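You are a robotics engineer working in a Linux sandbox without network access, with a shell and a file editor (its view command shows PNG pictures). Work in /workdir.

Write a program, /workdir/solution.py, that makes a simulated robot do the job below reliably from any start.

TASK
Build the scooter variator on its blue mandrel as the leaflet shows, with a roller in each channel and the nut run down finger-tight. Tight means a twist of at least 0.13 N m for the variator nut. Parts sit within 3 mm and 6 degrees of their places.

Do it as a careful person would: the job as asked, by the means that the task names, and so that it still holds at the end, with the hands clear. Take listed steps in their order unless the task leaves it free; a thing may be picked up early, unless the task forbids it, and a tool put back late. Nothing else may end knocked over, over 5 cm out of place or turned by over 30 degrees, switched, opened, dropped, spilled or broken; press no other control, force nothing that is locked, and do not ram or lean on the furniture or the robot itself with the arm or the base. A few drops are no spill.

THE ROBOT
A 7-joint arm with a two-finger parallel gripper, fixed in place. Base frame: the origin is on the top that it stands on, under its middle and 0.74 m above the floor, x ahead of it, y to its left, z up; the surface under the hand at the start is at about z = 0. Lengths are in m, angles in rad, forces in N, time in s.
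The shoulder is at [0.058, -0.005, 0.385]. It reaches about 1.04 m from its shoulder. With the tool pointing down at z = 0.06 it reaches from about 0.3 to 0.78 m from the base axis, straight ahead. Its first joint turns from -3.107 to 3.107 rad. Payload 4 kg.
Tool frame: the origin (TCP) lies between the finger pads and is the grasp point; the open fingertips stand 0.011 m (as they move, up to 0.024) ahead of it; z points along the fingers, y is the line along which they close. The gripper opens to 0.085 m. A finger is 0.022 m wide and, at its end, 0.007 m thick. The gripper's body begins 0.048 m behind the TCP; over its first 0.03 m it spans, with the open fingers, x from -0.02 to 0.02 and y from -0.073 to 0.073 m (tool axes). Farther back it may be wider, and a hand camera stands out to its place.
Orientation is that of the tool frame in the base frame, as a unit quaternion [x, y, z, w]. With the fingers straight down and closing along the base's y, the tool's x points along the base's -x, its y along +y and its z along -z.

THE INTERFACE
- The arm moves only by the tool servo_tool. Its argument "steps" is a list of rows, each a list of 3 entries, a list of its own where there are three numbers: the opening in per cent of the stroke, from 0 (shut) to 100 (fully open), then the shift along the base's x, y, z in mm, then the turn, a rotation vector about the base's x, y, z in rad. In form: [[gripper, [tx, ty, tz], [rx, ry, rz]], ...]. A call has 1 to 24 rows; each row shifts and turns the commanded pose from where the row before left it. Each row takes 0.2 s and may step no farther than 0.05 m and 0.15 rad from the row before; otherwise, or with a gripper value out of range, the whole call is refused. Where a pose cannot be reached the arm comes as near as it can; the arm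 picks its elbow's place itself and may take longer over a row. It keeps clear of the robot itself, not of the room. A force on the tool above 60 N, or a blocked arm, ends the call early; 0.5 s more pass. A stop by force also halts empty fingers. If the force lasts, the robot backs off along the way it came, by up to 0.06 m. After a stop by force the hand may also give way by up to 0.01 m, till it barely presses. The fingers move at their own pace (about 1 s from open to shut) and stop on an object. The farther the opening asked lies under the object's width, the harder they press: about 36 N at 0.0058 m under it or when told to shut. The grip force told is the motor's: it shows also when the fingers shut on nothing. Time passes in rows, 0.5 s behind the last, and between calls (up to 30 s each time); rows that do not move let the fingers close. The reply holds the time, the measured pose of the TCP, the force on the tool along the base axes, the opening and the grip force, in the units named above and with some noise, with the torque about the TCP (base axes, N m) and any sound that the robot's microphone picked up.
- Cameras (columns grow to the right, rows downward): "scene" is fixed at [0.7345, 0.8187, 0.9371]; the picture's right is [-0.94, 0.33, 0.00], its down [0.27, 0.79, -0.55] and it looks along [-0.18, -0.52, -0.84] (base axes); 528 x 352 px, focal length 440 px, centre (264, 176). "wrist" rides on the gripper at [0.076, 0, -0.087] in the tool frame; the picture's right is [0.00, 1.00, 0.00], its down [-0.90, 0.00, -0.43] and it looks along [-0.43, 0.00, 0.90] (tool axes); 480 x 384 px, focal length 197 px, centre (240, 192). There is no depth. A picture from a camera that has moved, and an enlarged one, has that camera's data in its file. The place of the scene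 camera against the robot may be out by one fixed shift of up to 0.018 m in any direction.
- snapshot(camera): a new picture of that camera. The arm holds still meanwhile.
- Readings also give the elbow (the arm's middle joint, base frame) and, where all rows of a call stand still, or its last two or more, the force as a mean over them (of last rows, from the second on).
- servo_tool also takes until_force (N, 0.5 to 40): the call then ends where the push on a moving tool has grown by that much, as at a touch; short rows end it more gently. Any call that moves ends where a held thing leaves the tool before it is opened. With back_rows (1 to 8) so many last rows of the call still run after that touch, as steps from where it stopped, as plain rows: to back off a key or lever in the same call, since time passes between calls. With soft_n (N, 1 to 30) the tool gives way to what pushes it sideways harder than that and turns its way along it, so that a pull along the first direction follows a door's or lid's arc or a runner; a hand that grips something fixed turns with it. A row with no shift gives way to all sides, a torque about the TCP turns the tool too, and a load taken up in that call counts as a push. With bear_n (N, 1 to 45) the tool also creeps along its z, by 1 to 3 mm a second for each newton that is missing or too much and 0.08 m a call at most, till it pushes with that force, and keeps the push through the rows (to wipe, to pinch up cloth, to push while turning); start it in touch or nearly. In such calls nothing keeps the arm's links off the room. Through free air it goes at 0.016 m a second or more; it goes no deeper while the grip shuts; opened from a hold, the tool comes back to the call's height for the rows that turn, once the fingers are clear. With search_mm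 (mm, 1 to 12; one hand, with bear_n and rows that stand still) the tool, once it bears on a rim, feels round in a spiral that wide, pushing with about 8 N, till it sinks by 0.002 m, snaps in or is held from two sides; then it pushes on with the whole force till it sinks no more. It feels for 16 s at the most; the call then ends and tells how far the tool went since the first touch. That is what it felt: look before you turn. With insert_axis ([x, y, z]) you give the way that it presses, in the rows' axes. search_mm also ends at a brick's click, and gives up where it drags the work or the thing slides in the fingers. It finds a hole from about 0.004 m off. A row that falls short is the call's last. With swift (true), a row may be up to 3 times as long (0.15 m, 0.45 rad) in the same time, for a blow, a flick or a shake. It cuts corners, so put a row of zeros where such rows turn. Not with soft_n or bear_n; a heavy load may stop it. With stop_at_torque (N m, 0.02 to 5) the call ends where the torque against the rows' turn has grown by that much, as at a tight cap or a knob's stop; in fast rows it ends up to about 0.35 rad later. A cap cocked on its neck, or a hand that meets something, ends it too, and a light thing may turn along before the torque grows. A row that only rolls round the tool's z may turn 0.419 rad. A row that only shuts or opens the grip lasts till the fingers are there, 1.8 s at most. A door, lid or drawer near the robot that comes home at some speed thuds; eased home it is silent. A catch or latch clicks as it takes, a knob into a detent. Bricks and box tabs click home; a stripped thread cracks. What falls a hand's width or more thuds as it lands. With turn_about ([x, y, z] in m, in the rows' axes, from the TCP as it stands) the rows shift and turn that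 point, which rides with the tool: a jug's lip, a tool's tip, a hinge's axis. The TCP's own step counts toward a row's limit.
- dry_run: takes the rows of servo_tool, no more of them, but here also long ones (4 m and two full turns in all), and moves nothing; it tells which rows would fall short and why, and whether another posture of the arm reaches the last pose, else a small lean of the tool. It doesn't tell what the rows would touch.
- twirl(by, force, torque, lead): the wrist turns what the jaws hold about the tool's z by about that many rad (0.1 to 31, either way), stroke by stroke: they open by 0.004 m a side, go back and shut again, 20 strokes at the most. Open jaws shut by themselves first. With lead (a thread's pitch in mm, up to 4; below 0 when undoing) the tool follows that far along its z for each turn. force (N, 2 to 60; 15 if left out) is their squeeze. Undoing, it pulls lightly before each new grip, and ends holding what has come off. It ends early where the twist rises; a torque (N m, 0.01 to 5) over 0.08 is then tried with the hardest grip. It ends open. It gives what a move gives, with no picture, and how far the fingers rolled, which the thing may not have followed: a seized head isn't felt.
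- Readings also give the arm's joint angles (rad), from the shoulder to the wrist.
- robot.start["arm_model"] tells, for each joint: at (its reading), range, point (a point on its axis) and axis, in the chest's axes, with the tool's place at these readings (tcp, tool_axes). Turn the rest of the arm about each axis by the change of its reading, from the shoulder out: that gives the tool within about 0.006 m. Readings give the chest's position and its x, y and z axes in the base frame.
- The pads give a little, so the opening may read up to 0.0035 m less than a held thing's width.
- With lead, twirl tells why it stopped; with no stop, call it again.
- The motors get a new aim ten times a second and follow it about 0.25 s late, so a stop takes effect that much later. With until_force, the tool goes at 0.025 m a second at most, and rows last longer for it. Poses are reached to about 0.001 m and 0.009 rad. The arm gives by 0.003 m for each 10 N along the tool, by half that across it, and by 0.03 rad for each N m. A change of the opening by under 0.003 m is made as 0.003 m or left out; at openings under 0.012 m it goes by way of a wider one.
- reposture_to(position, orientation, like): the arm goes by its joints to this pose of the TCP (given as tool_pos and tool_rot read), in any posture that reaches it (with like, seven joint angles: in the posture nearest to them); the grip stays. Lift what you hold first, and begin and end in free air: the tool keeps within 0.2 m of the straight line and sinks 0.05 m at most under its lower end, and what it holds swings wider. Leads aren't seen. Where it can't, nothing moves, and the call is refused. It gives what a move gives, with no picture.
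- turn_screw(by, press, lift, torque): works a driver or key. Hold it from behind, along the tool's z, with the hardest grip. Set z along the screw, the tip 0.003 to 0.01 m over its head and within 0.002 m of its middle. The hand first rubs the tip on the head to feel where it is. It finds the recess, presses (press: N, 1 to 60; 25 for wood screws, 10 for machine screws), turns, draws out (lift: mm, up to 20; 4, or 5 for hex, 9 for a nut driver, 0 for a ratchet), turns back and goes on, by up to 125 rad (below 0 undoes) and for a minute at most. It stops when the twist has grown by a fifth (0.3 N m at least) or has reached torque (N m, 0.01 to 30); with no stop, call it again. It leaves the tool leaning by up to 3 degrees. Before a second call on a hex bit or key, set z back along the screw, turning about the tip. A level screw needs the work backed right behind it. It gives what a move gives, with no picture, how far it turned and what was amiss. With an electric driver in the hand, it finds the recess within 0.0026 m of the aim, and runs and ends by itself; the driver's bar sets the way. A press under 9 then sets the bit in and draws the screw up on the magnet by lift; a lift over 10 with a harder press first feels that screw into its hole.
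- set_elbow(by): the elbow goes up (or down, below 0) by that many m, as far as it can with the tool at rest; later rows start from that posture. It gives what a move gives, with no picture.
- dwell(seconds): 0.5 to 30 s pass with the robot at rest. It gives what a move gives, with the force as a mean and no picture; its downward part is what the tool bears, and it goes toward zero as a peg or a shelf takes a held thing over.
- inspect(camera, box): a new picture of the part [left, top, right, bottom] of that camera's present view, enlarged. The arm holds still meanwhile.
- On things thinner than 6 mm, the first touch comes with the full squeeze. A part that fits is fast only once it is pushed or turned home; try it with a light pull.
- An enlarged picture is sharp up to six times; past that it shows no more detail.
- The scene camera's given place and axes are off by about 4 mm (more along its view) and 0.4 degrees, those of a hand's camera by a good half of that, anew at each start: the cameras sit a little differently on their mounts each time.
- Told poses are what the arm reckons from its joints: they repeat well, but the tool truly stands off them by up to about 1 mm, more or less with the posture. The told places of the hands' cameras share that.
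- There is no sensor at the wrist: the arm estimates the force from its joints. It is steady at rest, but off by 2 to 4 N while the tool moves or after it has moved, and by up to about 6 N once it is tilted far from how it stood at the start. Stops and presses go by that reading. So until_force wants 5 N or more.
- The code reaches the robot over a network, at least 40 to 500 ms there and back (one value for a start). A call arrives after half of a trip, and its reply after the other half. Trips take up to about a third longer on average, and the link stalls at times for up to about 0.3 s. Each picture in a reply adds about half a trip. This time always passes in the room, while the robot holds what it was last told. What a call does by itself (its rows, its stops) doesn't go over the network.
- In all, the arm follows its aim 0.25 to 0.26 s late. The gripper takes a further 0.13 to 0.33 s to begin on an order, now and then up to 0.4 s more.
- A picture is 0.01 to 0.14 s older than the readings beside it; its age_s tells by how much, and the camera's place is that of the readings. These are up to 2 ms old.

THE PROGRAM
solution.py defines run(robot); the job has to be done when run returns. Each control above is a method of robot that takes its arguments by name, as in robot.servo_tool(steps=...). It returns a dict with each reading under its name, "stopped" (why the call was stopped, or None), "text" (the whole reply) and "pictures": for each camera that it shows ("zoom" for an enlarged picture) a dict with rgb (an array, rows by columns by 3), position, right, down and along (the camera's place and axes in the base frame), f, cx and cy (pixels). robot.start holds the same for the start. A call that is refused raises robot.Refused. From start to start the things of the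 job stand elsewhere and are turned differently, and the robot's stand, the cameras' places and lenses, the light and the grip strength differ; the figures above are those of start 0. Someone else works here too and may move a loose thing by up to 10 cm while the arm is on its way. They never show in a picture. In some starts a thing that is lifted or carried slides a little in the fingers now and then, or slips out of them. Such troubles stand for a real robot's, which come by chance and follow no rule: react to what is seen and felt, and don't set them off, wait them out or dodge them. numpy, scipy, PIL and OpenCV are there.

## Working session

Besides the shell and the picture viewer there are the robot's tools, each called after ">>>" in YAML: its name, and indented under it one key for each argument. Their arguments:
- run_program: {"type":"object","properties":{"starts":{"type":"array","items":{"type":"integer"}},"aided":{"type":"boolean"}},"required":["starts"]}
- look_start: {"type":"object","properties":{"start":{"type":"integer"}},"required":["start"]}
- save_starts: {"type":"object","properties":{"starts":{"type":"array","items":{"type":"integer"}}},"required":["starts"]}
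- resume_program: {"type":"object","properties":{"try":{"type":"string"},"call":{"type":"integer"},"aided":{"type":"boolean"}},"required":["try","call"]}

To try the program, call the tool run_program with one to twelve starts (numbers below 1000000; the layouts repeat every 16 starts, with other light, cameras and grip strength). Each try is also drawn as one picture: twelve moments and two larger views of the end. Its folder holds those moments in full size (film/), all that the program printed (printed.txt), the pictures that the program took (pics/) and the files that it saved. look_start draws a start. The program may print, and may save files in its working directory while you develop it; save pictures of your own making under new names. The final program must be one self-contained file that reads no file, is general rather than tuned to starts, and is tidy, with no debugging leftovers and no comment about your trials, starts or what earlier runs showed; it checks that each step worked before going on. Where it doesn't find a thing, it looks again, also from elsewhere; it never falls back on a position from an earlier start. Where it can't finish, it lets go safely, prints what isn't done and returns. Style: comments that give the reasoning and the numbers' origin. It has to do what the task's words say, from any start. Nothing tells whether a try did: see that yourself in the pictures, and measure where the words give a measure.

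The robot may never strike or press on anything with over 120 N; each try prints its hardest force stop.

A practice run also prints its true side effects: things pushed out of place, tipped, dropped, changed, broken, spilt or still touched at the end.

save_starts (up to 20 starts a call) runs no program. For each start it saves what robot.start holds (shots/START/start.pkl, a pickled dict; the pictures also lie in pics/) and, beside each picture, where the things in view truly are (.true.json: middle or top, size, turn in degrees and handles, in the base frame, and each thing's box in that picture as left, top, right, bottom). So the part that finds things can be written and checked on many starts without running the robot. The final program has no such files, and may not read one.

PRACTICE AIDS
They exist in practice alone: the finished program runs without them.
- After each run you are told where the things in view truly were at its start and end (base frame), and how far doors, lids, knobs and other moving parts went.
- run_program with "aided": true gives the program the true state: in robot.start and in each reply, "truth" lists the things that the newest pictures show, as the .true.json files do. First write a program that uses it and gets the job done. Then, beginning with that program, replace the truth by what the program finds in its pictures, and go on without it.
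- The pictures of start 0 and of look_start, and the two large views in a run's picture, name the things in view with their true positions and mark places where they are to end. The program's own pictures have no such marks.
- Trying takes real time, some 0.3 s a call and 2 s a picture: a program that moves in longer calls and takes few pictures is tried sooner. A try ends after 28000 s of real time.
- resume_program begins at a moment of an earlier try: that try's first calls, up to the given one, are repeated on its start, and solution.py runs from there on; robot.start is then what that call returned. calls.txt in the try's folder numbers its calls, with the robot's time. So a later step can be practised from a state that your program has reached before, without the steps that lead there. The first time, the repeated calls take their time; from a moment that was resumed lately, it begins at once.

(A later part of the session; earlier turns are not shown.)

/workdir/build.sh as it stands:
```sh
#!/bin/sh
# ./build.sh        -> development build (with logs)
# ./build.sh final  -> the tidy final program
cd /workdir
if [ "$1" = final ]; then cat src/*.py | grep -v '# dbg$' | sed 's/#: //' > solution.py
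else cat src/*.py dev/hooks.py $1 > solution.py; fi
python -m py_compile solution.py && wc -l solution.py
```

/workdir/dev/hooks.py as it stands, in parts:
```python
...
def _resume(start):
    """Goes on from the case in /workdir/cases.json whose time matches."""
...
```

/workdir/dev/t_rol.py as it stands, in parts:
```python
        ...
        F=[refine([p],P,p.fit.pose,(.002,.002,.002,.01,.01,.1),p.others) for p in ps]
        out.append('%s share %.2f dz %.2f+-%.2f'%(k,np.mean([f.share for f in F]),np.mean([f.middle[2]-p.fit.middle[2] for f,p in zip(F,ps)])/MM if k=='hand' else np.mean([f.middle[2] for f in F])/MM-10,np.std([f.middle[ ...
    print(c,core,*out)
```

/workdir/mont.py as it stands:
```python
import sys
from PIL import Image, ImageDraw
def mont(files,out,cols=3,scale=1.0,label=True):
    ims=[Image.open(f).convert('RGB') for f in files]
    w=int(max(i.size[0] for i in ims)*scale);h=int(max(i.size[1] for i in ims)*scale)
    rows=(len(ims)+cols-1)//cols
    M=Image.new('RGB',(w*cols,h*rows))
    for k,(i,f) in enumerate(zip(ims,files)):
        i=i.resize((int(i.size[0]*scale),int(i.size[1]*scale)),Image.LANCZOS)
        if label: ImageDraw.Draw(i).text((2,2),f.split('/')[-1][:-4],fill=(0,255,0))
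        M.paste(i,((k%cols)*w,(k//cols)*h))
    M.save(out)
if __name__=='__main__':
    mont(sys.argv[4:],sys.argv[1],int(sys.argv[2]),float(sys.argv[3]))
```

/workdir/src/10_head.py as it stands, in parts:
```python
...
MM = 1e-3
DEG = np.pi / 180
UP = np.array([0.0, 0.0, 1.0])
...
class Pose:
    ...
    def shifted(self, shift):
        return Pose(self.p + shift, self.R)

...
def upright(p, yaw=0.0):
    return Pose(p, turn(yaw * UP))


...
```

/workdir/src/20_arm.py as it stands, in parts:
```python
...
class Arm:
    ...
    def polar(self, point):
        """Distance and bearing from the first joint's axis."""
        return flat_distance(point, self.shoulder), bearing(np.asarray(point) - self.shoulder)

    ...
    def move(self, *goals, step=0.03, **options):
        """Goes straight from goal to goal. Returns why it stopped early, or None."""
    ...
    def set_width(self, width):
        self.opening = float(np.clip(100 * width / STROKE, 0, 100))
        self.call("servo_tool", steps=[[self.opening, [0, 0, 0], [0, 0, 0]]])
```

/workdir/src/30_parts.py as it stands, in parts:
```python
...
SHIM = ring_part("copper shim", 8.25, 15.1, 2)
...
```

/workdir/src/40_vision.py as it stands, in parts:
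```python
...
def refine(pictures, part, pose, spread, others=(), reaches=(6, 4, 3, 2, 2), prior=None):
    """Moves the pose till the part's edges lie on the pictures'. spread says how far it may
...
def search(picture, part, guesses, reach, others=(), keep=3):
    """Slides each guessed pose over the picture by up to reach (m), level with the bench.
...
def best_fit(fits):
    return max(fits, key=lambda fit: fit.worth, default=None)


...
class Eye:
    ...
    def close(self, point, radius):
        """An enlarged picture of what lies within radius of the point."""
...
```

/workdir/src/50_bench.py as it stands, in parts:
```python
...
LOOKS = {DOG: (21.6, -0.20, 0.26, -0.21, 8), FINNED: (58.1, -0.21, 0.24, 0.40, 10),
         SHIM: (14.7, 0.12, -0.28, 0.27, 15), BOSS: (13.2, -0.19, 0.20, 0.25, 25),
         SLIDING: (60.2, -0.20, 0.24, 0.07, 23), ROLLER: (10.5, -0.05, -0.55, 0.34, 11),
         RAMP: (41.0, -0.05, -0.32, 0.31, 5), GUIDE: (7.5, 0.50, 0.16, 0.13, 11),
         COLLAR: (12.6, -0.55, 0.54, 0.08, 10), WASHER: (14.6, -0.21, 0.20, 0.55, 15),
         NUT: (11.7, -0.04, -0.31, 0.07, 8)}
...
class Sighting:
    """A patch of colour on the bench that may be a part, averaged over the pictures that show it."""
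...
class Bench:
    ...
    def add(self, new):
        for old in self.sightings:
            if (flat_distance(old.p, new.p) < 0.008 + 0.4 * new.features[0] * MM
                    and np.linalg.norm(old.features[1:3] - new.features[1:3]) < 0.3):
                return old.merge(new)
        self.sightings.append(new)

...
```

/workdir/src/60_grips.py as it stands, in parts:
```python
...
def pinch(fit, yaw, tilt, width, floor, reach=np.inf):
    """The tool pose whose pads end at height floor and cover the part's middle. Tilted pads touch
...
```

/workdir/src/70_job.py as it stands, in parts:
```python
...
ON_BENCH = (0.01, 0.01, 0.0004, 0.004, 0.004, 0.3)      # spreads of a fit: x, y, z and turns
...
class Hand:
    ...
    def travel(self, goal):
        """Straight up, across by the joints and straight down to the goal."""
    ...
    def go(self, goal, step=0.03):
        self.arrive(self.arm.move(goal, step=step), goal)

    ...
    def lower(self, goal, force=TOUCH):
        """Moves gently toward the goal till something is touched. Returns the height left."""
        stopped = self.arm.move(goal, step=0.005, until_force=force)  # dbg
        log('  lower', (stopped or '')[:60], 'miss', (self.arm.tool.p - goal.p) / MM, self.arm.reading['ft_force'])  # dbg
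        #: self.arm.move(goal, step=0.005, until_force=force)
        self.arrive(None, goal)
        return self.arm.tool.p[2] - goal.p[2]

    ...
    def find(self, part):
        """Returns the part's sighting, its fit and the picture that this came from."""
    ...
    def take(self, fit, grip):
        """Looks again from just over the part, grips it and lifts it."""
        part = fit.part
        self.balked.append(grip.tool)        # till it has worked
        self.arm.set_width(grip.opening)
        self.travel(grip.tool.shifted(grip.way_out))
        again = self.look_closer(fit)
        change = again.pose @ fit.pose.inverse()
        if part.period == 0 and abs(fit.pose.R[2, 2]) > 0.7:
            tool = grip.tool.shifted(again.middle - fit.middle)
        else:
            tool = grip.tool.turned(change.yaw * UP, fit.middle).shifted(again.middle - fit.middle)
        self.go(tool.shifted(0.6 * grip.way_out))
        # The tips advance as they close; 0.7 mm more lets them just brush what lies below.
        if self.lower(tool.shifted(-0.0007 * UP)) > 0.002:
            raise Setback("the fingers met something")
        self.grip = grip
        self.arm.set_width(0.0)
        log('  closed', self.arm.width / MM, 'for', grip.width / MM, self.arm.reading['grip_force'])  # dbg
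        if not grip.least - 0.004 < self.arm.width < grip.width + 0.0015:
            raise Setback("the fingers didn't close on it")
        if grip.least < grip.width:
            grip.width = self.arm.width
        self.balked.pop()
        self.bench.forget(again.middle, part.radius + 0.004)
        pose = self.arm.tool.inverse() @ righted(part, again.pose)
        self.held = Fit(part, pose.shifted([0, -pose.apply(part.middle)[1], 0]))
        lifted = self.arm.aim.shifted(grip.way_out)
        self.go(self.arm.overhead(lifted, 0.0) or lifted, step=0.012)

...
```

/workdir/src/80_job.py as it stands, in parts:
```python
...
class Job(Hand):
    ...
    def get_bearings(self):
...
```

```bash
cd /workdir && cat src/80_job.py; cat dev/hooks.py dev/drop.py
```

```text
# ---------------------------------------------------------------------------------------------
# The job
# ---------------------------------------------------------------------------------------------

# How high over the bench each part's underside sits when it is built in: the mandrel's shoulder
# and then the parts' lengths. The sliding face goes round the boss.
SEATS = {DOG: 0.0245, FINNED: 0.034, SHIM: 0.065, BOSS: 0.067, SLIDING: 0.067, RAMP: 0.098,
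         COLLAR: 0.115, WASHER: 0.127, NUT: 0.1365}
NUT_TRAVEL = 0.007       # from the start of the thread, where the nut comes to rest, to the washer
# In the sliding face's frame: a roller at the inner end of its channel, and a guide on its post.
ROLLER_SEAT = Pose([0.0277, 0.0075, 0.021], turn([np.pi / 2, 0, 0]))
GUIDE_SEAT = Pose([0.04715, 0, 0.0269])
ON_SHAFT = (0.0005, 0.0005, 0.0003, 0.002, 0.002, 0.05)      # spreads of a fit
THREAD_PITCH = 1.25      # mm; from the turns that it takes to the washer
NUT_TORQUE = 0.25        # N m; about twice the 0.13 that is asked for


class Job(Hand):

    def find_mandrel(self):
        """Looks for the blue plate, first where the scene camera is aimed."""
        scene = told_camera(self.arm.robot.start["pictures"]["scene"])
        azimuth = self.arm.polar(scene.p - scene.R[:, 2] * scene.p[2] / scene.R[2, 2])[1]
        for swing in (0, 0.4, -0.4, -0.8, 0.8, 0.2, -0.2, -1.2, 1.2):
            R = tool_axes(azimuth + swing, 12 * DEG)
            tool = Pose(self.arm.at_polar(0.46, azimuth + swing, 0.52) - R @ CAMERA_AT, R)
            if not self.within_reach(tool):
                continue
            with suppress(Setback):
                self.travel(tool)
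            picture, cell = self.eye.wide(), 0.002
            self.bench.chroma = BENCH_CHROMA
            self.bench.learn_colour([picture], (0.2, 0.12, 0.08))
            origin = picture.camera.p[:2] - 250 * cell
            colour = picture.on_grid(picture.chroma - self.bench.chroma, origin, cell, 500, 0.009)
            labels, count = ndimage.label(ndimage.binary_closing(Bench.hues(colour)["blue"], iterations=6))
            fits = []
            for label in range(1, count + 1):
                cells = np.argwhere(labels == label)[:, ::-1].astype(np.float32)
                if 0.005 < len(cells) * cell ** 2 < 0.014:         # the plate covers 0.011 m^2
                    guess = upright([*(origin + np.array(cv2.minAreaRect(cells)[0]) * cell), 0])
                    if picture.shows(drum(guess.p, 0.05, 0.03)).all():
                        fits += [refine([picture], MANDREL, pose, (0.01, 0.01, 0.01, 0.01, 0.01, 1))
                                 for pose in search(picture, MANDREL, spun(MANDREL, guess), 0.015)]
            fit = best_fit(fits)
            dbg('mandrel', picture, fit, (), len(fits))  # dbg
            if fit and fit.share > SURE:
                return upright(fit.pose.p * [1, 1, 0], fit.pose.yaw)
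        raise GiveUp("the mandrel wasn't found")

    def map_bench(self, pictures):
        self.bench.sightings = []
        for picture in pictures:
            picture.camera = picture.told @ self.eye.mount
            self.bench.sight(picture, self.bodies())
        self.bench.chart(pictures, self.bodies())

    def calibrate_camera(self):
        """Looks at the mandrel with the hand turned every way, from near and far."""
        azimuth, pictures, fits = self.arm.polar(self.mandrel.p)[1], [], []
        aim = self.mandrel.p + MANDREL.middle
        for swing, tilt, distance in ((0, 25, 0.27), (70, 25, 0.35), (140, 0, 0.28), (100, 0, 0.22),
                                      (0, 0, 0.35), (0, -15, 0.22), (-100, 0, 0.22), (-140, 0, 0.28),
                                      (-70, 25, 0.35), (0, 10, 0.23)):
            R = tool_axes(azimuth + swing * DEG, tilt * DEG)
            tool = Pose(aim - R @ (CAMERA_AT + distance * self.eye.told.R[:, 2]), R)
            if self.crowding(tool, STROKE, self.obstacles()) > 0 or not self.within_reach(tool):
                continue
            with suppress(Setback):
                self.travel(tool)
            picture = self.eye.close(aim, 0.085)
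            fit = best_fit([refine([picture], MANDREL, pose, (0.01, 0.01, 0.01, 0.01, 0.01, 0.1))
                            for pose in search(picture, MANDREL, [self.mandrel], 0.02)])
            dbg('calib', picture, fit, (), '')  # dbg
            if fit and fit.share > SURE:
                pictures.append(picture)
                fits.append(fit)
        if len(fits) < 4:
            raise GiveUp("the mandrel can't be made out")
        self.eye.mount, self.mandrel = calibrate(pictures, fits)
        log('mount', self.eye.mount.p / MM, Rotation.from_matrix(self.eye.mount.R).as_rotvec() / MM, 'mandrel', self.mandrel.p / MM, self.mandrel.yaw / DEG, len(fits))  # dbg

    def get_bearings(self):
        self.mandrel = self.find_mandrel()
        pictures = self.sweep(self.arm.polar(self.mandrel.p)[1], 55 * DEG)
        self.bench.learn_colour(pictures, (0.08, 0.08))
        self.map_bench(pictures)
        self.calibrate_camera()
        self.map_bench(pictures)
        dbg_map(self)  # dbg

    def make_room(self):
        """The stack will overhang the plate: small parts that it would box in are moved first."""
        stack = [(part, upright(self.mandrel.p + SEATS[part] * UP)) for part in (FINNED, SLIDING, RAMP)]
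        for sighting in self.bench.sightings[:]:
            if flat_distance(sighting.p, self.mandrel.p) > STACK + 0.045:
                continue
            kinds = [part for part in (ROLLER, GUIDE, BOSS, COLLAR, NUT) if misfit(part, sighting.features) < 16]
            with suppress(Setback):
                fit = next((found[0] for part in sorted(kinds, key=partial(misfit, features=sighting.features))
                            if (found := self.examine(part, sighting, 0.0))), None)
                if not fit:
                    continue
                self.built = stack
                later = self.choose_grip(fit, lambda grip: 0.0)
                self.built = []
                log('ROOM', fit.part.name, flat_distance(fit.middle, self.mandrel.p) / MM, later and later.turn_over)  # dbg
                if not later or later.turn_over == 0:
                    grip = self.choose_grip(fit, lambda grip: 0.0)
                    if grip:
                        self.take(fit, grip)
                        self.put_aside()
            self.recover()

    def follow_turn(self, pictures):
        """The sliding face and the ramp plate turn freely on the shaft: measures how they stand."""
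        centre = self.mandrel.p
        for part in filter(self.pose_of, (RAMP, SLIDING)):
            others = [(other, pose) for other, pose in self.fixed() if other is not part]
            covered = others + ([(self.held.part, self.arm.tool @ self.held.pose)] if self.held else [])
            yaws, spread = self.pose_of(part).yaw + np.arange(-6, 6.1, 1.5) * DEG, ON_SHAFT
            if part is RAMP and self.pose_of(GUIDE):     # guides cover its notches and tie it on
                yaws, spread = [self.pose_of(SLIDING).yaw], (*ON_SHAFT[:5], 0.002)
            at = [*centre[:2], self.mandrel.p[2] + SEATS[part]]
            fit = best_fit([refine(pictures, part, upright(at, yaw), spread, covered, (4, 3, 2))
                            for yaw in yaws])
            dbg('turn', pictures[-1], fit, covered, wrap(fit.pose.yaw - self.pose_of(part).yaw) / DEG, (fit.pose.p - self.mandrel.p) / MM)  # dbg
            if fit.share > SURE:
                centre = fit.pose.p
                self.built = [*others[1:], (part, upright(centre, fit.pose.yaw))]

    def leaflet_yaw(self):
        """The leaflet's view from above has one post over the middle of the plate's far side."""
        across = self.mandrel.R[:, 1]
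        return bearing(across * np.sign(across @ (self.mandrel.p - self.arm.shoulder)))

    def seats(self, part):
        """The poses in which the part may be built in next."""
        if part in (ROLLER, GUIDE):
            angles = range(30, 360, 60) if part is ROLLER else range(0, 360, 120)
            seats = [self.pose_of(SLIDING) @ upright([0, 0, 0], angle * DEG)
                     @ (ROLLER_SEAT if part is ROLLER else GUIDE_SEAT) for angle in angles]
            return [seat for seat in seats if all(flat_distance(seat.p, pose.p) > 0.015
                                                  for other, pose in self.built if other is part)]
        if part is SLIDING:
            yaws = self.leaflet_yaw() + np.arange(3) * 120 * DEG
        elif part is RAMP:
            yaws = self.pose_of(SLIDING).yaw + np.arange(3) * 120 * DEG
        else:
            yaws = self.mandrel.yaw + np.arange(11, 360, 30) * DEG
        # Washer and nut have only 1 mm of play, about the arm's own error. So the shaft's place is
        # taken from the ramp plate, as last seen from where the hand is now.
        axis = (self.pose_of(RAMP) or self.mandrel).p
        return [upright([*axis[:2], self.mandrel.p[2] + SEATS[part]], yaw) for yaw in yaws]

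    def placings(self, part, held, width):
        """For a part held so: (cost, its seat, the tool's pose to let go in), best first."""
        options = []
        for seat in self.seats(part):
            if part is ROLLER:
                # The fingers are too wide for the channel: they stop 1.5 mm over its ribs and as
                # far from the hub, and the roller drops in.
                outward, tools = seat.R[:, 0], []
                tips = seat.apply(part.middle) + 0.0028 * outward + 0.0025 * UP
                for swing in (0, np.pi):
                    tool = fingertips_at(tips, seat.yaw + swing, 0.0, width)
                    off = (tips - (tool @ held).apply(part.middle)) * [1, 1, 0]
                    tools.append(tool.shifted(off - min(off @ outward, 0.001) * outward))
            else:
                tools = [seat @ held.inverse()]
            for tool in tools:
                points, fall = self.mandrel.local(tool.apply(hand_points(width))), 0.0
                points = points[np.hypot(points[:, 0], points[:, 1]) < 0.02]
                # The palm must not come down on the shaft; the part slides the rest of the way.
                while len(points) and MANDREL.distance(points + fall * UP).min() < 0.0012:
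                    fall += 0.002
                tool = tool.shifted((fall + 0.002 * (fall > 0)) * UP)
                cost = self.crowding(tool, width + 0.005, []) + self.awkwardness(tool) + 10 * fall
                if part in (ROLLER, GUIDE) and fall or self.arm.posture(tool.shifted(0.1 * UP)) is None:
                    cost = np.inf
                options.append((cost, seat, tool))
        return sorted(options, key=lambda option: option[0])

    def fetch(self, part):
        """Ends holding the part so that it can be built in."""
        for _ in range(5):
            sighting, fit, picture = self.find(part)
            pose = righted(part, fit.pose)

            def further(grip):
                held = grip.tool.inverse() @ pose
                if part is NUT and abs(tool_angles(grip.tool.R)[1]) > 1 * DEG:
                    return np.inf        # it is run down by turning about the tool's own axis
                # In the fingers, a guide shows its place better from the slot's side.
                blind = part is GUIDE and held.R[0, 0] < 0
                return self.placings(part, held, grip.width)[0][0] + 0.6 * blind

            grip = self.choose_grip(fit, further, self.rest_under(fit, picture))
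            if not grip:
                sighting.setbacks += 2
                raise Setback("there is no room for the fingers")
            self.take(fit, grip)
            if grip.turn_over is None:
                return
            self.put_aside()
        raise Setback("it doesn't come to lie right")

    def rest_under(self, fit, picture):
        """Shim and washer lie on two rails, which the fingers have to stay beside."""
        if fit.part not in (SHIM, WASHER) or fit.pose.p[2] < REST_HEIGHT / 2:
            return []
        cover = [(fit.part, fit.pose)]
        guesses = spun(REST, upright(fit.pose.p * [1, 1, 0]))
        rest = best_fit([refine([picture], REST, pose, ON_BENCH, cover)
                         for pose in search(picture, REST, guesses, 0.003, cover)])
        dbg('rest', picture, rest, cover, rest.pose.yaw / DEG)  # dbg
        return [(REST, rest.pose)]

    def put_in(self):
        """Lowers the held part into its place. Returns that place."""
        part = self.held.part
        _, seat, tool = self.placings(part, self.held.pose, self.grip.width)[0]
        entry = seat.p[2] + 0.015 if part in (ROLLER, GUIDE) else self.mandrel.p[2] + MANDREL.height

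        def at_height(tool, z):
            return tool.shifted(UP * (z - (tool @ self.held.pose).p[2]))

        self.travel(at_height(tool, entry + 0.012))
        for attempt in range(5):
            picture, here = self.look_in_hand(), self.arm.aim
            if self.pose_of(SLIDING):
                self.follow_turn([picture, self.eye.close(self.mandrel.p + 0.1 * UP, 0.06)])
            _, seat, tool = min(
                self.placings(part, self.held.pose, self.grip.width), key=lambda option: (
                    np.linalg.norm(option[2].R - here.R) + 100 * flat_distance(option[2].p, here.p)))
            # From the third try on the aim goes round by the arm's own error, about 1 mm.
            tool = tool.shifted(0.001 * heading(attempt * 2.5) * (attempt > 1))
            force = TOUCH if part is NUT else min(10 + 3 * attempt, 20) + 5 * (part is GUIDE)
            self.go(at_height(tool, entry + 0.005))
            if (part is GUIDE and not self.pose_of(GUIDE)
                    and self.lower(at_height(tool, entry - 0.0055), force) < 0.0015):
                # Once on its post, the first guide turns the sliding face to match the notch.
                lag = wrap(self.pose_of(RAMP).yaw - self.pose_of(SLIDING).yaw, RAMP.period)
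                tool = tool.turned(lag * UP, self.mandrel.p)
                self.go(at_height(tool, entry - 0.0065))
            # What can be led all the way is pressed on its seat; the arm gives 2 mm at 7 N.
            press = 0.002 * ((tool @ self.held.pose).p[2] < seat.p[2] + 1e-4)
            left = self.lower(tool.shifted(-press * UP), force) - press
            log('  reached', ((self.arm.tool @ self.held.pose).p[2] - seat.p[2]) / MM, 'over seat; left', left / MM)  # dbg
            if left < 0.002 + 0.002 * (part is NUT):
                if part is GUIDE:
                    self.turn_back(tool)
                return seat
            self.go(at_height(self.arm.aim, entry + 0.012), step=0.01)
        raise Setback("it won't go into its place")

    def turn_back(self, tool):
        """Each touch turns the sliding face a little. The seated guide leads it back."""
        post = bearing((tool @ self.held.pose).p - self.pose_of(SLIDING).p)
        drift = wrap(post - self.leaflet_yaw(), SLIDING.period)
        log('  drift', drift / DEG)  # dbg
        if abs(drift) > 1.2 * DEG:       # a millimetre at the post; less is lost in the play
            self.go(tool.turned(-drift * UP, self.mandrel.p))

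    def back_off(self):
        """Straight up till the fingertips are over the shaft."""
        self.rise(MANDREL.height + 0.045, step=0.015)

    def check(self, part, seat):
        """Looks for the part in its seat, from aslant, where height shows, and if need be from a
        second side. A roller or guide may be in any free seat. Returns its pose if it is there."""
        middle, small = seat.apply(part.middle), part in (ROLLER, GUIDE)
        side = seat.yaw + np.pi - self.arm.polar(middle)[1] if small else 0.0
        spread = (0.001, 0.001, 0.002, 0.05, 0.05, 0.05) if small else (0.0005, 0.0005, 0.003, 0.01, 0.01, 0.1)
        for swing in (0, 1.2, -1.2):
            try:
                self.view(middle, (20 if part is ROLLER else 35) * DEG, 0.24, side + swing)
            except Setback:
                continue
            picture, fits = self.eye.close(middle, part.radius + 0.02), []
            if small:
                self.follow_turn([picture, self.eye.close(self.mandrel.p + 0.1 * UP, 0.06)])
            for place in self.seats(part) if small else [seat]:
                lifts = [0] if part is ROLLER else np.arange(-3, 21, 1.5)
                guesses = [place.shifted(UP * lift * MM) for lift in lifts]
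                if not small:
                    guesses = [turned for guess in guesses for turned in spun(part, guess)]
                fits += [(refine([picture], part, guess, spread, self.fixed()), place)
                         for guess in search(picture, part, guesses, 0.001, self.fixed())]
            if fits: dbg('check', picture, max(fits, key=lambda pair: pair[0].worth)[0], self.fixed(), np.array([self.bench.hue_share(picture, f, self.fixed()) for f, _ in fits][:3]))  # dbg
            # An empty channel has edges much like a roller's, and a hub like the shim's, but not
            # their hue. The thin shim fills about a third of its outline with it.
            fits = [(fit, place) for fit, place in fits if fit.share > SURE
                    and self.bench.hue_share(picture, fit, self.fixed()) > 0.15]
            if fits:
                fit, place = max(fits, key=lambda pair: pair[0].worth)
                log('  off', (fit.middle - place.apply(part.middle)) / MM, fit.pose.yaw / DEG)  # dbg
                if np.linalg.norm(fit.middle - place.apply(part.middle)) < 0.003:
                    return upright(place.p, fit.pose.yaw) if part in (SLIDING, RAMP) else place
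        return None

    def recover(self):
        """Sets down what is still held, or else frees the fingers, and goes up."""
        for _ in range(3):
            with suppress(Setback):
                if self.held and self.holding():
                    self.back_off()
                    self.put_aside()
                elif self.held:
                    # The first place to look for what has slipped out is right below.
                    self.left_at = self.arm.tool.p * [1, 1, 0]
                    if flat_distance(self.left_at, self.mandrel.p) > 0.07:
                        self.bench.add(Sighting(self.left_at, np.array(LOOKS[self.held.part][:4]), 1e-3))
                    self.held = None
                if not self.arm.opening:
                    self.arm.set_width(max(self.arm.width + 0.006, 0.02))
                self.back_off()
                return self.arm.set_width(STROKE)
        raise GiveUp("the arm can't get clear")

    def build_in(self, part):
        self.left_at = None
        for attempt in range(7):
            log('==', part.name, attempt, 't', self.arm.reading['time'])  # dbg
            try:
                self.fetch(part)
                seat = self.put_in()
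                self.let_go()
            except Setback as setback:
                print(f"{part.name}: {setback}")
                log('SETBACK', setback, 'at', self.arm.tool.p / MM)  # dbg
                # What slips out over the mandrel may well have fallen into its place.
                here, seat = self.arm.tool.p, None
                if self.held and not self.holding() and flat_distance(here, self.mandrel.p) < 0.07:
                    seat = min(self.seats(part), key=lambda seat: flat_distance(seat.p, here))
            self.recover()
            place = seat and self.check(part, seat)
            if place:
                return self.built.append((part, place))
        raise GiveUp(f"the {part.name} couldn't be built in")

    def run_nut_down(self):
        """Turns the nut till the twist has risen to the torque in two goes in a row, and makes
        sure that this was on the washer."""
        start = self.built.pop()[1]
        home, left = start.shifted(-NUT_TRAVEL * UP), NUT_TRAVEL
        width = GRIP_WIDTHS[NUT] * MM + 0.008
        for _ in range(3):
            with suppress(Setback):
                self.arm.set_width(width)
                tight, yaw = 0, self.arm.polar(home.p)[1]
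                tips = home.p + FINGER_FLOORS[NUT][0] * MM * UP
                self.travel(fingertips_at(tips + 0.03 * UP, yaw, 0.0, width))
                for _ in range(8):
                    yaw = tool_angles(self.arm.aim.R)[0]
                    if self.lower(fingertips_at(tips + left * UP, yaw, 0.0, width)) > 0.002:
                        raise Setback("the fingers met something")
                    reply = self.arm.call("twirl", by=15.0, force=15.0, torque=NUT_TORQUE, lead=THREAD_PITCH)
                    log('twirl', reply['time'], np.array(reply['tool_pos']) / MM, reply['fingers rolled'], reply['stopped'])  # dbg
                    left = max(left - reply["fingers rolled"] / (2 * np.pi) * THREAD_PITCH * MM, 0)
                    tight = tight + 1 if "torque asked" in (reply["stopped"] or "") else 0
                    if tight == 2:
                        break
            self.recover()
            if tight == 2 and self.check(NUT, home):
                return self.built.append((NUT, home))
        raise GiveUp("the nut doesn't go down tight")

    def stand_clear(self):
        """Ends with empty fingers, high over the bench."""
        with suppress(Setback, GiveUp):
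            if self.mandrel:
                self.recover()
            self.rise(TRAVEL_HEIGHTS[1])


ORDER = [DOG, FINNED, SHIM, BOSS, SLIDING, *[ROLLER] * 6, RAMP, *[GUIDE] * 3, COLLAR, WASHER, NUT]


def run(robot):
    job, steps = Job(robot), [f"fit the {part.name}" for part in ORDER] + ["run the nut down"]
    try:
        job.get_bearings()
        job.make_room()
        for part in ORDER:
            job.build_in(part)
            steps.pop(0)
        job.run_nut_down()
        print("The variator is built and its nut is tight.")
    except GiveUp as reason:
        print(f"Not finished, as {reason}. Still to do: {', '.join(steps)}.")
    job.stand_clear()


# ---- development hooks ----
import time as _time
_N = [0]
def _fmt(x):
    if isinstance(x, np.ndarray): return '[' + ' '.join('%.1f' % v if abs(v) >= 1 or v == 0 else '%.2f' % v for v in x.ravel()) + ']'
    if isinstance(x, (float, np.floating)): return '%.3g' % x if abs(x) < 100 else '%.0f' % x
    return str(x)
def log(*a):
    with open('log.txt', 'a') as f: f.write(' '.join(_fmt(x) for x in a) + '\n')
def dbg(tag, pic, fit, others, *extra):
    import pickle
    _N[0] += 1
    name = 'd%03d_%s_%s' % (_N[0], tag, fit.part.name.split()[0] if fit else 'none')
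    im = pic.rgb.astype(np.uint8).copy()
    if fit:
        P, T = visible_edges(pic, fit.part, fit.pose, others)
        if len(P):
            px, n = edge_normals(pic, fit.pose, P, T); o, su = match_edges(pic, px, n, 3)
            for u, a, b in zip(px, o, su):
                cv2.circle(im, (int(round(u[0])), int(round(u[1]))), 1, (0, 255, 0) if b > 0.5 and abs(a) < 1.6 else (255, 0, 255), -1)
    cv2.imwrite(name + '.jpg', im[..., ::-1])
    pickle.dump(dict(jpg=cv2.imencode('.png', pic.rgb.astype(np.uint8))[1], told=(pic.told.p, pic.told.R), camera=(pic.camera.p, pic.camera.R), tool=(pic.tool.p, pic.tool.R), f=pic.f, centre=pic.centre, width=pic.width,
                     fit=fit and (fit.part.name, fit.pose.p, fit.pose.R), others=[(p.name, w.p, w.R) for p, w in others]), open(name + '.pkl', 'wb'))
    log(' ', name, *((fit.share, 'at', fit.middle / MM) if fit else ()), *extra)
def dbg_map(job):
    B = job.bench
    im = cv2.applyColorMap((np.sqrt(B.heights / WALL) * 255).astype(np.uint8), cv2.COLORMAP_JET)
    im = cv2.resize(im, None, fx=2, fy=2, interpolation=cv2.INTER_NEAREST)
    for x in B.sightings: cv2.circle(im, tuple(np.round((x.p[:2] - B.ORIGIN) / B.CELL * 2).astype(int).tolist()), int(x.kind.radius / B.CELL * 2), (255, 255, 255), 1)
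    cv2.imwrite('map.png', im[::-1][60:760, 250:880])
    log('sightings', [(s.kind.name.split()[0], int(s.p[0] / MM), int(s.p[1] / MM)) for s in B.sightings])
import pickle as _pk, zlib as _zl, io as _io
_CALLS = [0]
_call0 = Arm.call
def _call(self, control, **a):
    _CALLS[0] += 1
    return _call0(self, control, **a)
Arm.call = _call
_PARTS = {p.name: p for p in LOOKS}
def _plain(p): return (p.p, p.R)
_build0 = Job.build_in
def _build(self, part):
    B = self.bench
    st = dict(calls=_CALLS[0], n=_N[0], opening=self.arm.opening, mandrel=_plain(self.mandrel), built=[(p.name, _plain(w)) for p, w in self.built],
              mount=_plain(self.eye.mount), told=_plain(self.eye.told), raw={k: self.eye.raw[k] for k in ('f', 'cx', 'cy')}, chroma=B.chroma,
              gaps=[g.astype(np.float16) for g in B.gaps], sightings=[s.__dict__ for s in B.sightings])
    open('state_%02d.bin' % len(self.built), 'wb').write(_zl.compress(_pk.dumps(st)))
    log('STATE', len(self.built), 'call', _CALLS[0])
    return _build0(self, part)
Job.build_in = _build
def _resume(start):
    """Goes on from the case in /workdir/cases.json whose time matches."""
    import json
    cases = json.load(open('/workdir/cases.json'))
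    case = min(cases, key=lambda c: abs(c['time'] - start['time']))
    st = _pk.loads(_zl.decompress(open(case['state'], 'rb').read()))
    first = _pk.load(open('/workdir/shots/%d/start.pkl' % (case['start'] % 16), 'rb'))
    for key in ('arm_model', 'chest position'): start.setdefault(key, first[key])
    log('RESUME', case)
    def eye_init(self, arm):
        self.arm, self.raw, self.told, self.mount = arm, dict(st['raw'], rgb=np.zeros((384, 480, 3))), Pose(*st['told']), Pose(*st['mount'])
    Eye.__init__ = eye_init
    def bearings(self):
        _CALLS[0] = case['call']; _N[0] = 500
        self.arm.opening, self.mandrel = min(100.0, 100 * self.arm.width / STROKE), Pose(*st['mandrel'])
        self.built = [(_PARTS[n], Pose(*w)) for n, w in st['built']]
        B = self.bench; B.chroma = st['chroma']; B.gaps = [g.astype(np.float32) for g in st['gaps']]
        B.heights = Bench.LEVELS[np.minimum((B.gaps[0] <= 0).sum(0), len(Bench.LEVELS) - 1)]
        for d in st['sightings']:
            s = Sighting(0, 0, 0); s.__dict__.update(d); B.sightings.append(s)
        self.resumed = case
    Job.get_bearings = bearings
    Job.make_room = lambda self: None
    del ORDER[:len(st['built'])]
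    if case.get('parts'):
        del ORDER[case['parts']:]
        Job.run_nut_down = lambda self: None
    if case.get('left_at'):
        fetch0 = Job.fetch
        def fetch(self, part):
            if 'left_at' in case:
                self.left_at = np.array(case.pop('left_at')) * [1, 1, 0]
                if flat_distance(self.left_at, self.mandrel.p) > 0.07:
                    self.bench.add(Sighting(self.left_at, np.array(LOOKS[part][:4]), 1e-3))
            return fetch0(self, part)
        Job.fetch = fetch
_run0 = run
def run(robot):
    if robot.start['time'] > 1: _resume(robot.start)
    return _run0(robot)


# ---- drop injection (development only): opens the jaws at a random moment of a carry ----
import random as _random
_RND = _random.Random()
_DROP = dict(left=None, chance={}, default=0.3, count=0, most=5)
_take0 = Hand.take
def _take(self, fit, grip):
    if not _DROP.get('seeded'):
        _RND.seed(int(self.mandrel.p[0] * 1e7)); _DROP['seeded'] = True
    _DROP['left'] = None
    _take0(self, fit, grip)
    key = fit.part.name
    if _DROP['count'] < _DROP['most'] and _DROP.get('last') != (key, len(self.built)) and _RND.random() < _DROP['chance'].get(key, _DROP['default']):
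        _DROP['left'] = _RND.uniform(*_DROP.get('span', (0.0, 5.5))); _DROP['last'] = (key, len(self.built))
Hand.take = _take
_move0, _swing0 = Arm.move, Arm.swing
def _lose(arm):
    _DROP['left'] = None; _DROP['count'] += 1
    log('INJECT drop at', arm.tool.p / MM)
    arm.set_width(arm.width + 0.003); arm.set_width(0.0)
def _between(a, b, k):
    return Pose(a.p + (b.p - a.p) * k, turn(Rotation.from_matrix(b.R @ a.R.T).as_rotvec() * k) @ a.R)
def _move(self, *goals, **o):
    if _DROP['left'] is not None and self.opening == 0 and len(goals) == 1 and 'until_force' not in o:
        if _DROP['left'] < 1:
            k = _DROP['left']; _DROP['left'] = None
            _move0(self, _between(self.aim, goals[0], k), **o); _lose(self)
        else: _DROP['left'] -= 1
    return _move0(self, *goals, **o)
def _swing(self, tool):
    if _DROP['left'] is not None and self.opening == 0:
        if _DROP['left'] < 1:
            way = self.way_to(self.posture(tool)); k = int(_DROP['left'] * len(way)); _DROP['left'] = None
            if k: _move0(self, *way[:k], step=0.045)
            _lose(self)
        else: _DROP['left'] -= 1
    return _swing0(self, tool)
Arm.move, Arm.swing = _move, _swing
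_DROP['chance'] = {'roller': 0.1, 'slide guide': 0.2}
```

>>> resume_program:
  try: "021_start102"
  call: 220

```text
start 102: the program crashed; ended at 410 s after 45 calls; force stops 0; side effects: none; picture: runs/022_start102/film.png
truly, at the start (base frame, m): starter dog middle [0.44, 0.304, 0.005], turned 135.0 degrees; finned drive face middle [0.571, 0.369, 0.016], turned -43.0 degrees; copper shim middle [0.329, 0.124, 0.015], turned -139.0 degrees; long drive boss middle [0.326, 0.222, 0.018], turned 108.0 degrees; sliding face middle [0.722, 0.215, 0.021], turned 50.0 degrees; roller weight middle [0.456, -0.113, 0.01], turned 68.0 degrees; roller weight middle [0.438, 0.209, 0.01], turned -145.0 degrees; roller weight middle [0.406, 0.177, 0.01], turned -149.0 degrees; roller weight middle [0.518, 0.254, 0.01], turned 86.0 degrees; roller weight middle [0.405, 0.255, 0.01], turned -69.0 degrees; roller weight middle [0.603, 0.19, 0.01], turned 154.0 degrees; ramp plate middle [0.392, 0.013, 0.009], turned -116.0 degrees; slide guide middle [0.25, 0.272, 0.008], turned 8.0 degrees; slide guide middle [0.26, -0.018, 0.008], turned 17.0 degrees; slide guide middle [0.49, -0.076, 0.008], turned -43.0 degrees; spacer collar middle [0.176, 0.051, 0.006], turned 88.0 degrees
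truly, at the end (base frame, m): 
tilt 0 press 2 play 6 share 0.95 z -0.8 f 4.4 -> z 1.9 f 10.9 w 0.0 lifted 0.0
tilt 0 press 4 play 6 share 0.95 z -0.8 f 8.1 -> z 1.9 f 15.4 w 0.0 lifted 0.8
tilt 0 press 7 play 6 share 0.95 z -0.7 f 14.5 -> z 1.9 f 21.0 w 0.0 lifted 0.0
tilt 0 press 4 play 12 share 0.95 z -1.4 f 6.9 -> z 1.9 f 15.7 w 0.0 lifted 0.0
Traceback (most recent call last):
  File "solution.py", line 2134, in run
    J.travel(tool.shifted(0.045 * UP))
    ~~~~~~~~^^^^^^^^^^^^^^^^^^^^^^^^^^
  File "solution.py", line 1322, in travel
    raise Setback("the place is out of reach")
<run_path>.Setback: the place is out of reach
```

```bash
cd /workdir && cat > dev/e7.py <<'EOF'
def run(robot):
    _resume(robot.start)
    J = Job(robot); J.get_bearings(); J.left_at = np.array([0.39, 0.11, 0]); part = SHIM
    J.bench.add(Sighting(J.left_at, np.array(LOOKS[part][:4]), 1e-3))
    _, fit, pic = J.find(part)
    for tilt, press, under in [(0, 2, 1.2), (0, 2, 2), (0, 2, 3), (0, 4, 2), (0, 1, 2), (0, 2, 4), (-25, 1, 2), (-25, 1, 30), (-10, 2, 2), (15, 2, 2)]:
      with suppress(Setback):
        yaw = J.arm.polar(fit.middle)[1] + 0.5
        tool = pinch(fit, yaw, tilt * DEG, 0.0302, 0.0)
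        J.arm.set_width(0.0362)
        J.travel(tool.shifted(0.045 * UP))
        pic = J.eye.close(fit.middle, 0.04)
        fit = best_fit([refine([pic], part, g, ON_BENCH) for g in search(pic, part, [upright(fit.pose.p * [1, 1, 0])], 0.025)])
        tool = pinch(fit, yaw, tilt * DEG, 0.0302, 0.0)
        J.go(tool.shifted(0.012 * UP))
        J.arm.move(tool.shifted(-press * MM * UP), step=0.005)
        z0, f0, w0 = J.arm.tool.p[2] - tool.p[2], J.arm.reading['ft_force'][2], J.arm.width
        J.arm.set_width(0.0302 - under * MM)
        z1, f1, w1, g1 = J.arm.tool.p[2] - tool.p[2], J.arm.reading['ft_force'][2], J.arm.width, J.arm.reading['grip_force']
        J.arm.move(tool.shifted(0.03 * UP), step=0.012)
        g2 = J.arm.reading['grip_force']
        pic = J.eye.close(fit.middle + 0.02 * UP, 0.04)
        cv2.imwrite('t_%d_%d_%d.jpg' % (tilt, press, under), pic.rgb.astype(np.uint8)[..., ::-1])
        print('tilt', tilt, 'press', press, 'under', under, 'share %.2f' % fit.share, 'w %.1f z %.1f f %.1f -> z %.1f f %.1f w %.1f g %.1f lifted %.1f g %.1f' % (w0 / MM, z0 / MM, f0, z1 / MM, f1, w1 / MM, g1, J.arm.width / MM, g2))
        J.arm.move(tool.shifted(0.001 * UP), step=0.008); J.arm.set_width(0.036)
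        J.arm.move(tool.shifted(0.045 * UP))
EOF
./build.sh dev/e7.py
```

```text
2149 solution.py
```

>>> resume_program:
  try: "021_start102"
  call: 220

```text
start 102: the program ran to its end; ended at 507 s after 134 calls; force stops 1, the hardest at 60 N; side effects: none; picture: runs/023_start102/film.png
truly, at the start (base frame, m): starter dog middle [0.44, 0.304, 0.005], turned 135.0 degrees; finned drive face middle [0.571, 0.369, 0.016], turned -43.0 degrees; copper shim middle [0.329, 0.124, 0.015], turned -139.0 degrees; long drive boss middle [0.326, 0.222, 0.018], turned 108.0 degrees; sliding face middle [0.722, 0.215, 0.021], turned 50.0 degrees; roller weight middle [0.456, -0.113, 0.01], turned 68.0 degrees; roller weight middle [0.438, 0.209, 0.01], turned -145.0 degrees; roller weight middle [0.406, 0.177, 0.01], turned -149.0 degrees; roller weight middle [0.518, 0.254, 0.01], turned 86.0 degrees; roller weight middle [0.405, 0.255, 0.01], turned -69.0 degrees; roller weight middle [0.603, 0.19, 0.01], turned 154.0 degrees; ramp plate middle [0.392, 0.013, 0.009], turned -116.0 degrees; slide guide middle [0.25, 0.272, 0.008], turned 8.0 degrees; slide guide middle [0.26, -0.018, 0.008], turned 17.0 degrees; slide guide middle [0.49, -0.076, 0.008], turned -43.0 degrees; spacer collar middle [0.176, 0.051, 0.006], turned 88.0 degrees
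truly, at the end (base frame, m): 
tilt 0 press 2 under 1.2 share 0.95 w 36.9 z -1.0 f 4.3 -> z -0.4 f 8.6 w 29.6 g 0.9 lifted 29.6 g 0.0
tilt 0 press 2 under 2 share 0.94 w 36.4 z -0.7 f 5.8 -> z 1.2 f 8.9 w 28.4 g 0.8 lifted 28.1 g 0.0
tilt 0 press 2 under 3 share 0.95 w 36.0 z -0.8 f 1.9 -> z 1.6 f 10.0 w 26.4 g 1.4 lifted 26.0 g 0.0
tilt 0 press 4 under 2 share 0.94 w 36.0 z -0.7 f 11.1 -> z 1.9 f 3.7 w 25.2 g 0.9 lifted 28.1 g 0.0
tilt 0 press 1 under 2 share 0.95 w 36.0 z -0.9 f 1.1 -> z 1.5 f 6.5 w 28.1 g 0.1 lifted 28.1 g 0.0
tilt 0 press 2 under 4 share 0.95 w 36.0 z -1.0 f 4.6 -> z 1.0 f 11.4 w 27.2 g 1.1 lifted 26.4 g 0.0
tilt -25 press 1 under 2 share 0.98 w 36.4 z -0.8 f 4.4 -> z 0.1 f 5.0 w 27.6 g 2.6 lifted 29.6 g 0.0
tilt -25 press 1 under 30 share 0.98 w 36.4 z -0.8 f 0.8 -> z -0.0 f 4.0 w 0.0 g 29.8 lifted 0.0 g 30.2
tilt -10 press 2 under 2 share 0.97 w 36.0 z -0.9 f 3.8 -> z 0.0 f 6.2 w 28.1 g 0.4 lifted 28.1 g 0.0
tilt 15 press 2 under 2 share 0.94 w 36.0 z -0.9 f 4.1 -> z -0.2 f 5.2 w 28.4 g 2.4 lifted 28.1 g 0.1
```

```bash
cd /workdir && ls runs/023_start102/ | head -40; python mont.py /tmp/m.png 4 0.7 runs/023_start102/t_*.jpg; grep -n "force" runs/023_start102/calls.txt | head
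```

```text
calls.txt
d501_find_copper.jpg
d501_find_copper.pkl
film
film.png
log.txt
pics
printed.txt
solution.py
t_-10_2_2.jpg
t_-25_1_2.jpg
t_-25_1_30.jpg
t_0_1_2.jpg
t_0_2_1.jpg
t_0_2_2.jpg
t_0_2_3.jpg
t_0_2_4.jpg
t_0_4_2.jpg
t_15_2_2.jpg
```

View /tmp/m.png

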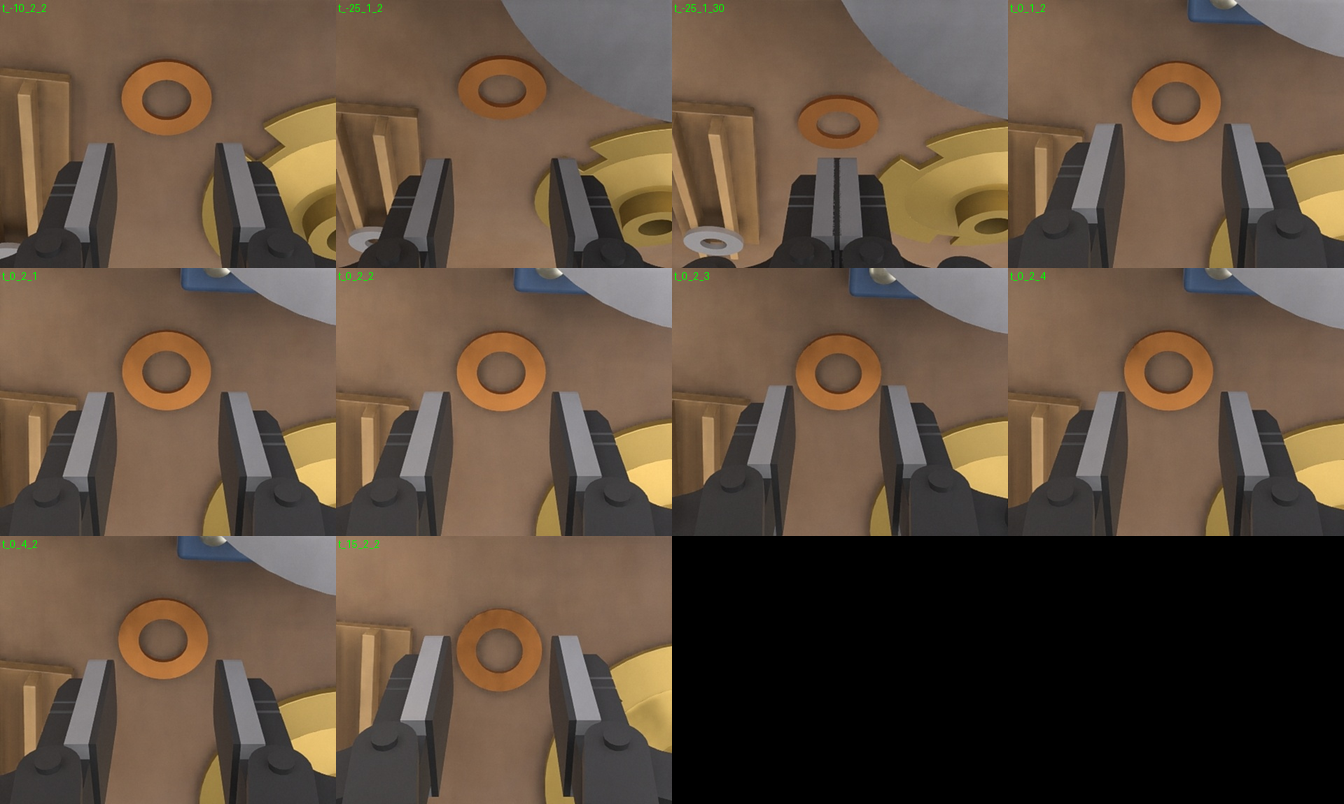

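```bash
cd /workdir && for r in 021_start100 021_start102 021_start97 021_start108; do echo $r; awk '/^== (copper|washer)/{p=1} /^== (drive|nut)/{p=0} p' runs/$r/log.txt | grep -E "^==|grip|closed|lower|INJECT|SETBACK|hover" | cut -c1-150 | head -34; done
```

```text
021_start100
== copper shim 0 t 316
  grip cost 0.823 yaw/tilt -6.44 0 open 0.0422 turn None r 0.489
  d025_hover_copper 0.925 at [203.1 466.9 14.9] [-0.38 -0.22 0.22]
  lower  miss [0.38 0.24 -0.07] [-0.7, -0.9, 1.0]
  closed 29.1 for 30.2 29.6
  lower  miss [-1.0 0.20 0.26] [-2.5, 0.0, 2.7]
== washer 0 t 1511
  grip cost 0.639 yaw/tilt 6.07 0 open 0.0402 turn None r 0.429
  d117_hover_washer 0.958 at [189.6 408.7 15.6] [-0.02 0.20 0.37]
  lower  miss [-0.19 0.00 0.24] [-0.2, -0.1, 1.2]
  closed 28 for 28.2 29.7
INJECT drop at [228.6 478.8 164.0]
SETBACK it slipped out at [228.9 478.5 230.8]
== washer 1 t 1558
  grip cost 0.0193 yaw/tilt -43.9 0 open 0.0402 turn None r 0.512
  d119_hover_washer 0.946 at [259.5 472.0 1.4] [0.07 0.08 0.15]
  lower  miss [-0.11 0.32 0.35] [0.0, 0.6, 1.2]
  closed 0 for 28.2 19.9
SETBACK the fingers didn't close on it at [260.0 472.4 26.1]
== washer 2 t 1595
  grip cost 0.0491 yaw/tilt 60.3 0 open 0.0402 turn None r 0.513
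  d121_hover_washer 0.91 at [259.6 473.3 1.8] [-0.13 0.51 0.56]
  lower  miss [0.13 0.19 0.63] [-0.3, 0.1, 1.3]
  closed 0 for 28.2 20.2
SETBACK the fingers didn't close on it at [259.5 474.0 26.2]
== washer 3 t 1631
  grip cost 0.111 yaw/tilt -0.522 10 open 0.0402 turn None r 0.51
  d123_hover_washer 0.863 at [257.2 471.1 1.5] [-0.09 0.53 0.23]
  lower  miss [0.14 -0.17 0.52] [-0.4, -0.1, 0.4]
  closed 0 for 28.2 19.5
SETBACK the fingers didn't close on it at [257.2 471.1 27.7]
== washer 4 t 1664
  grip cost 0.115 yaw/tilt 17 10 open 0.0402 turn None r 0.511
  d125_hover_washer 0.882 at [255.7 472.2 1.4] [-0.10 0.12 0.14]
021_start102
== copper shim 0 t 262
  grip cost 0.844 yaw/tilt 8.52 0 open 0.0422 turn None r 0.297
  d025_hover_copper 0.939 at [329.4 124.0 14.8] [-0.13 -0.72 0.08]
  lower  miss [0.14 -0.12 0.29] [0.1, 0.6, 0.5]
  closed 29.6 for 30.2 42.1
INJECT drop at [446.2 140.7 230.0]
SETBACK it slipped out at [492.0 144.5 230.0]
== copper shim 1 t 336
  grip cost 0.164 yaw/tilt 28.9 0 open 0.0422 turn None r 0.351
  d031_hover_copper 0.939 at [392.1 112.8 0.92] [-0.34 -0.30 0.03]
  lower  miss [0.43 0.32 0.05] [-0.8, 0.4, 0.0]
  closed 0 for 30.2 31.9
SETBACK the fingers didn't close on it at [392.5 113.6 25.8]
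== copper shim 2 t 380
  grip cost 0.267 yaw/tilt -17.9 10 open 0.0422 turn None r 0.35
  d033_hover_copper 0.944 at [390.3 114.4 0.92] [-1.0 -0.22 0.01]
  lower  miss [0.20 -0.37 0.43] [-1.4, 0.3, 0.6]
  closed 0 for 30.2 25.3
SETBACK the fingers didn't close on it at [390.0 114.6 27.5]
== copper shim 3 t 410
  grip cost 0.334 yaw/tilt 47 0 open 0.0422 turn None r 0.347
  d035_hover_copper 0.941 at [391.7 96.6 0.74] [-1.3 -0.40 -0.03]
  lower  miss [-0.04 0.01 0.21] [-1.3, 0.9, 2.7]
  closed 0 for 30.2 31.9
SETBACK the fingers didn't close on it at [392.8 96.5 25.7]
== copper shim 4 t 441
  grip cost 0.554 yaw/tilt 61 20 open 0.0422 turn None r 0.348
  d037_hover_copper 0.931 at [393.9 95.3 0.48] [-1.3 -0.56 -0.33]
  lower  miss [0.22 0.42 -0.21] [-1.1, -0.1, -0.2]
  closed 0 for 30.2 33.5
SETBACK the fingers didn't close on it at [392.3 94.8 27.3]
== copper shim 5 t 478
  grip cost 0.455 yaw/tilt -133 0 open 0.0422 turn None r 0.35
  d039_hover_copper 0.962 at [396.3 95.5 0.06] [-0.52 -0.41 -0.70]
021_start97
== copper shim 0 t 295
  grip cost 0.813 yaw/tilt 9.01 0 open 0.0422 turn None r 0.443
  d024_hover_copper 0.941 at [455.5 198.9 15.2] [-0.23 -0.26 0.43]
  lower  miss [0.35 0.04 -0.15] [0.4, -0.2, -1.0]
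  closed 29.2 for 30.2 40.8
  lower  miss [-0.09 0.09 -0.13] [0.7, -0.3, -1.0]
== washer 0 t 1435
  grip cost 0.632 yaw/tilt 2.25 0 open 0.0402 turn None r 0.383
  d110_hover_washer 0.965 at [401.2 172.9 15.9] [-0.47 -0.05 0.58]
  lower  miss [0.05 0.18 0.44] [-0.9, -1.1, -0.5]
  closed 28.1 for 28.2 41.7
  lower  miss [0.21 0.22 2.0] [-2.7, -1.8, 5.0]
021_start108
== copper shim 0 t 231
  grip cost 0.824 yaw/tilt 14.6 0 open 0.0422 turn None r 0.433
  d023_hover_copper 0.945 at [199.0 409.0 15.1] [-0.31 -0.82 0.08]
  lower  miss [0.09 -0.28 -0.15] [0.6, 0.4, -0.9]
  closed 29.1 for 30.2 41.5
  lower  miss [-0.62 -0.53 -0.09] [-1.7, -1.5, 1.4]
== washer 0 t 1416
  grip cost 0.645 yaw/tilt 25.5 0 open 0.0402 turn None r 0.379
  d116_hover_washer 0.964 at [205.6 349.7 15.8] [-0.01 -0.36 0.23]
  lower  miss [0.39 -0.02 -0.16] [-0.7, 0.2, -0.9]
  closed 27.9 for 28.2 42.1
  lower  miss [-0.30 -0.33 2.6] [-1.1, -2.2, 3.6]
```

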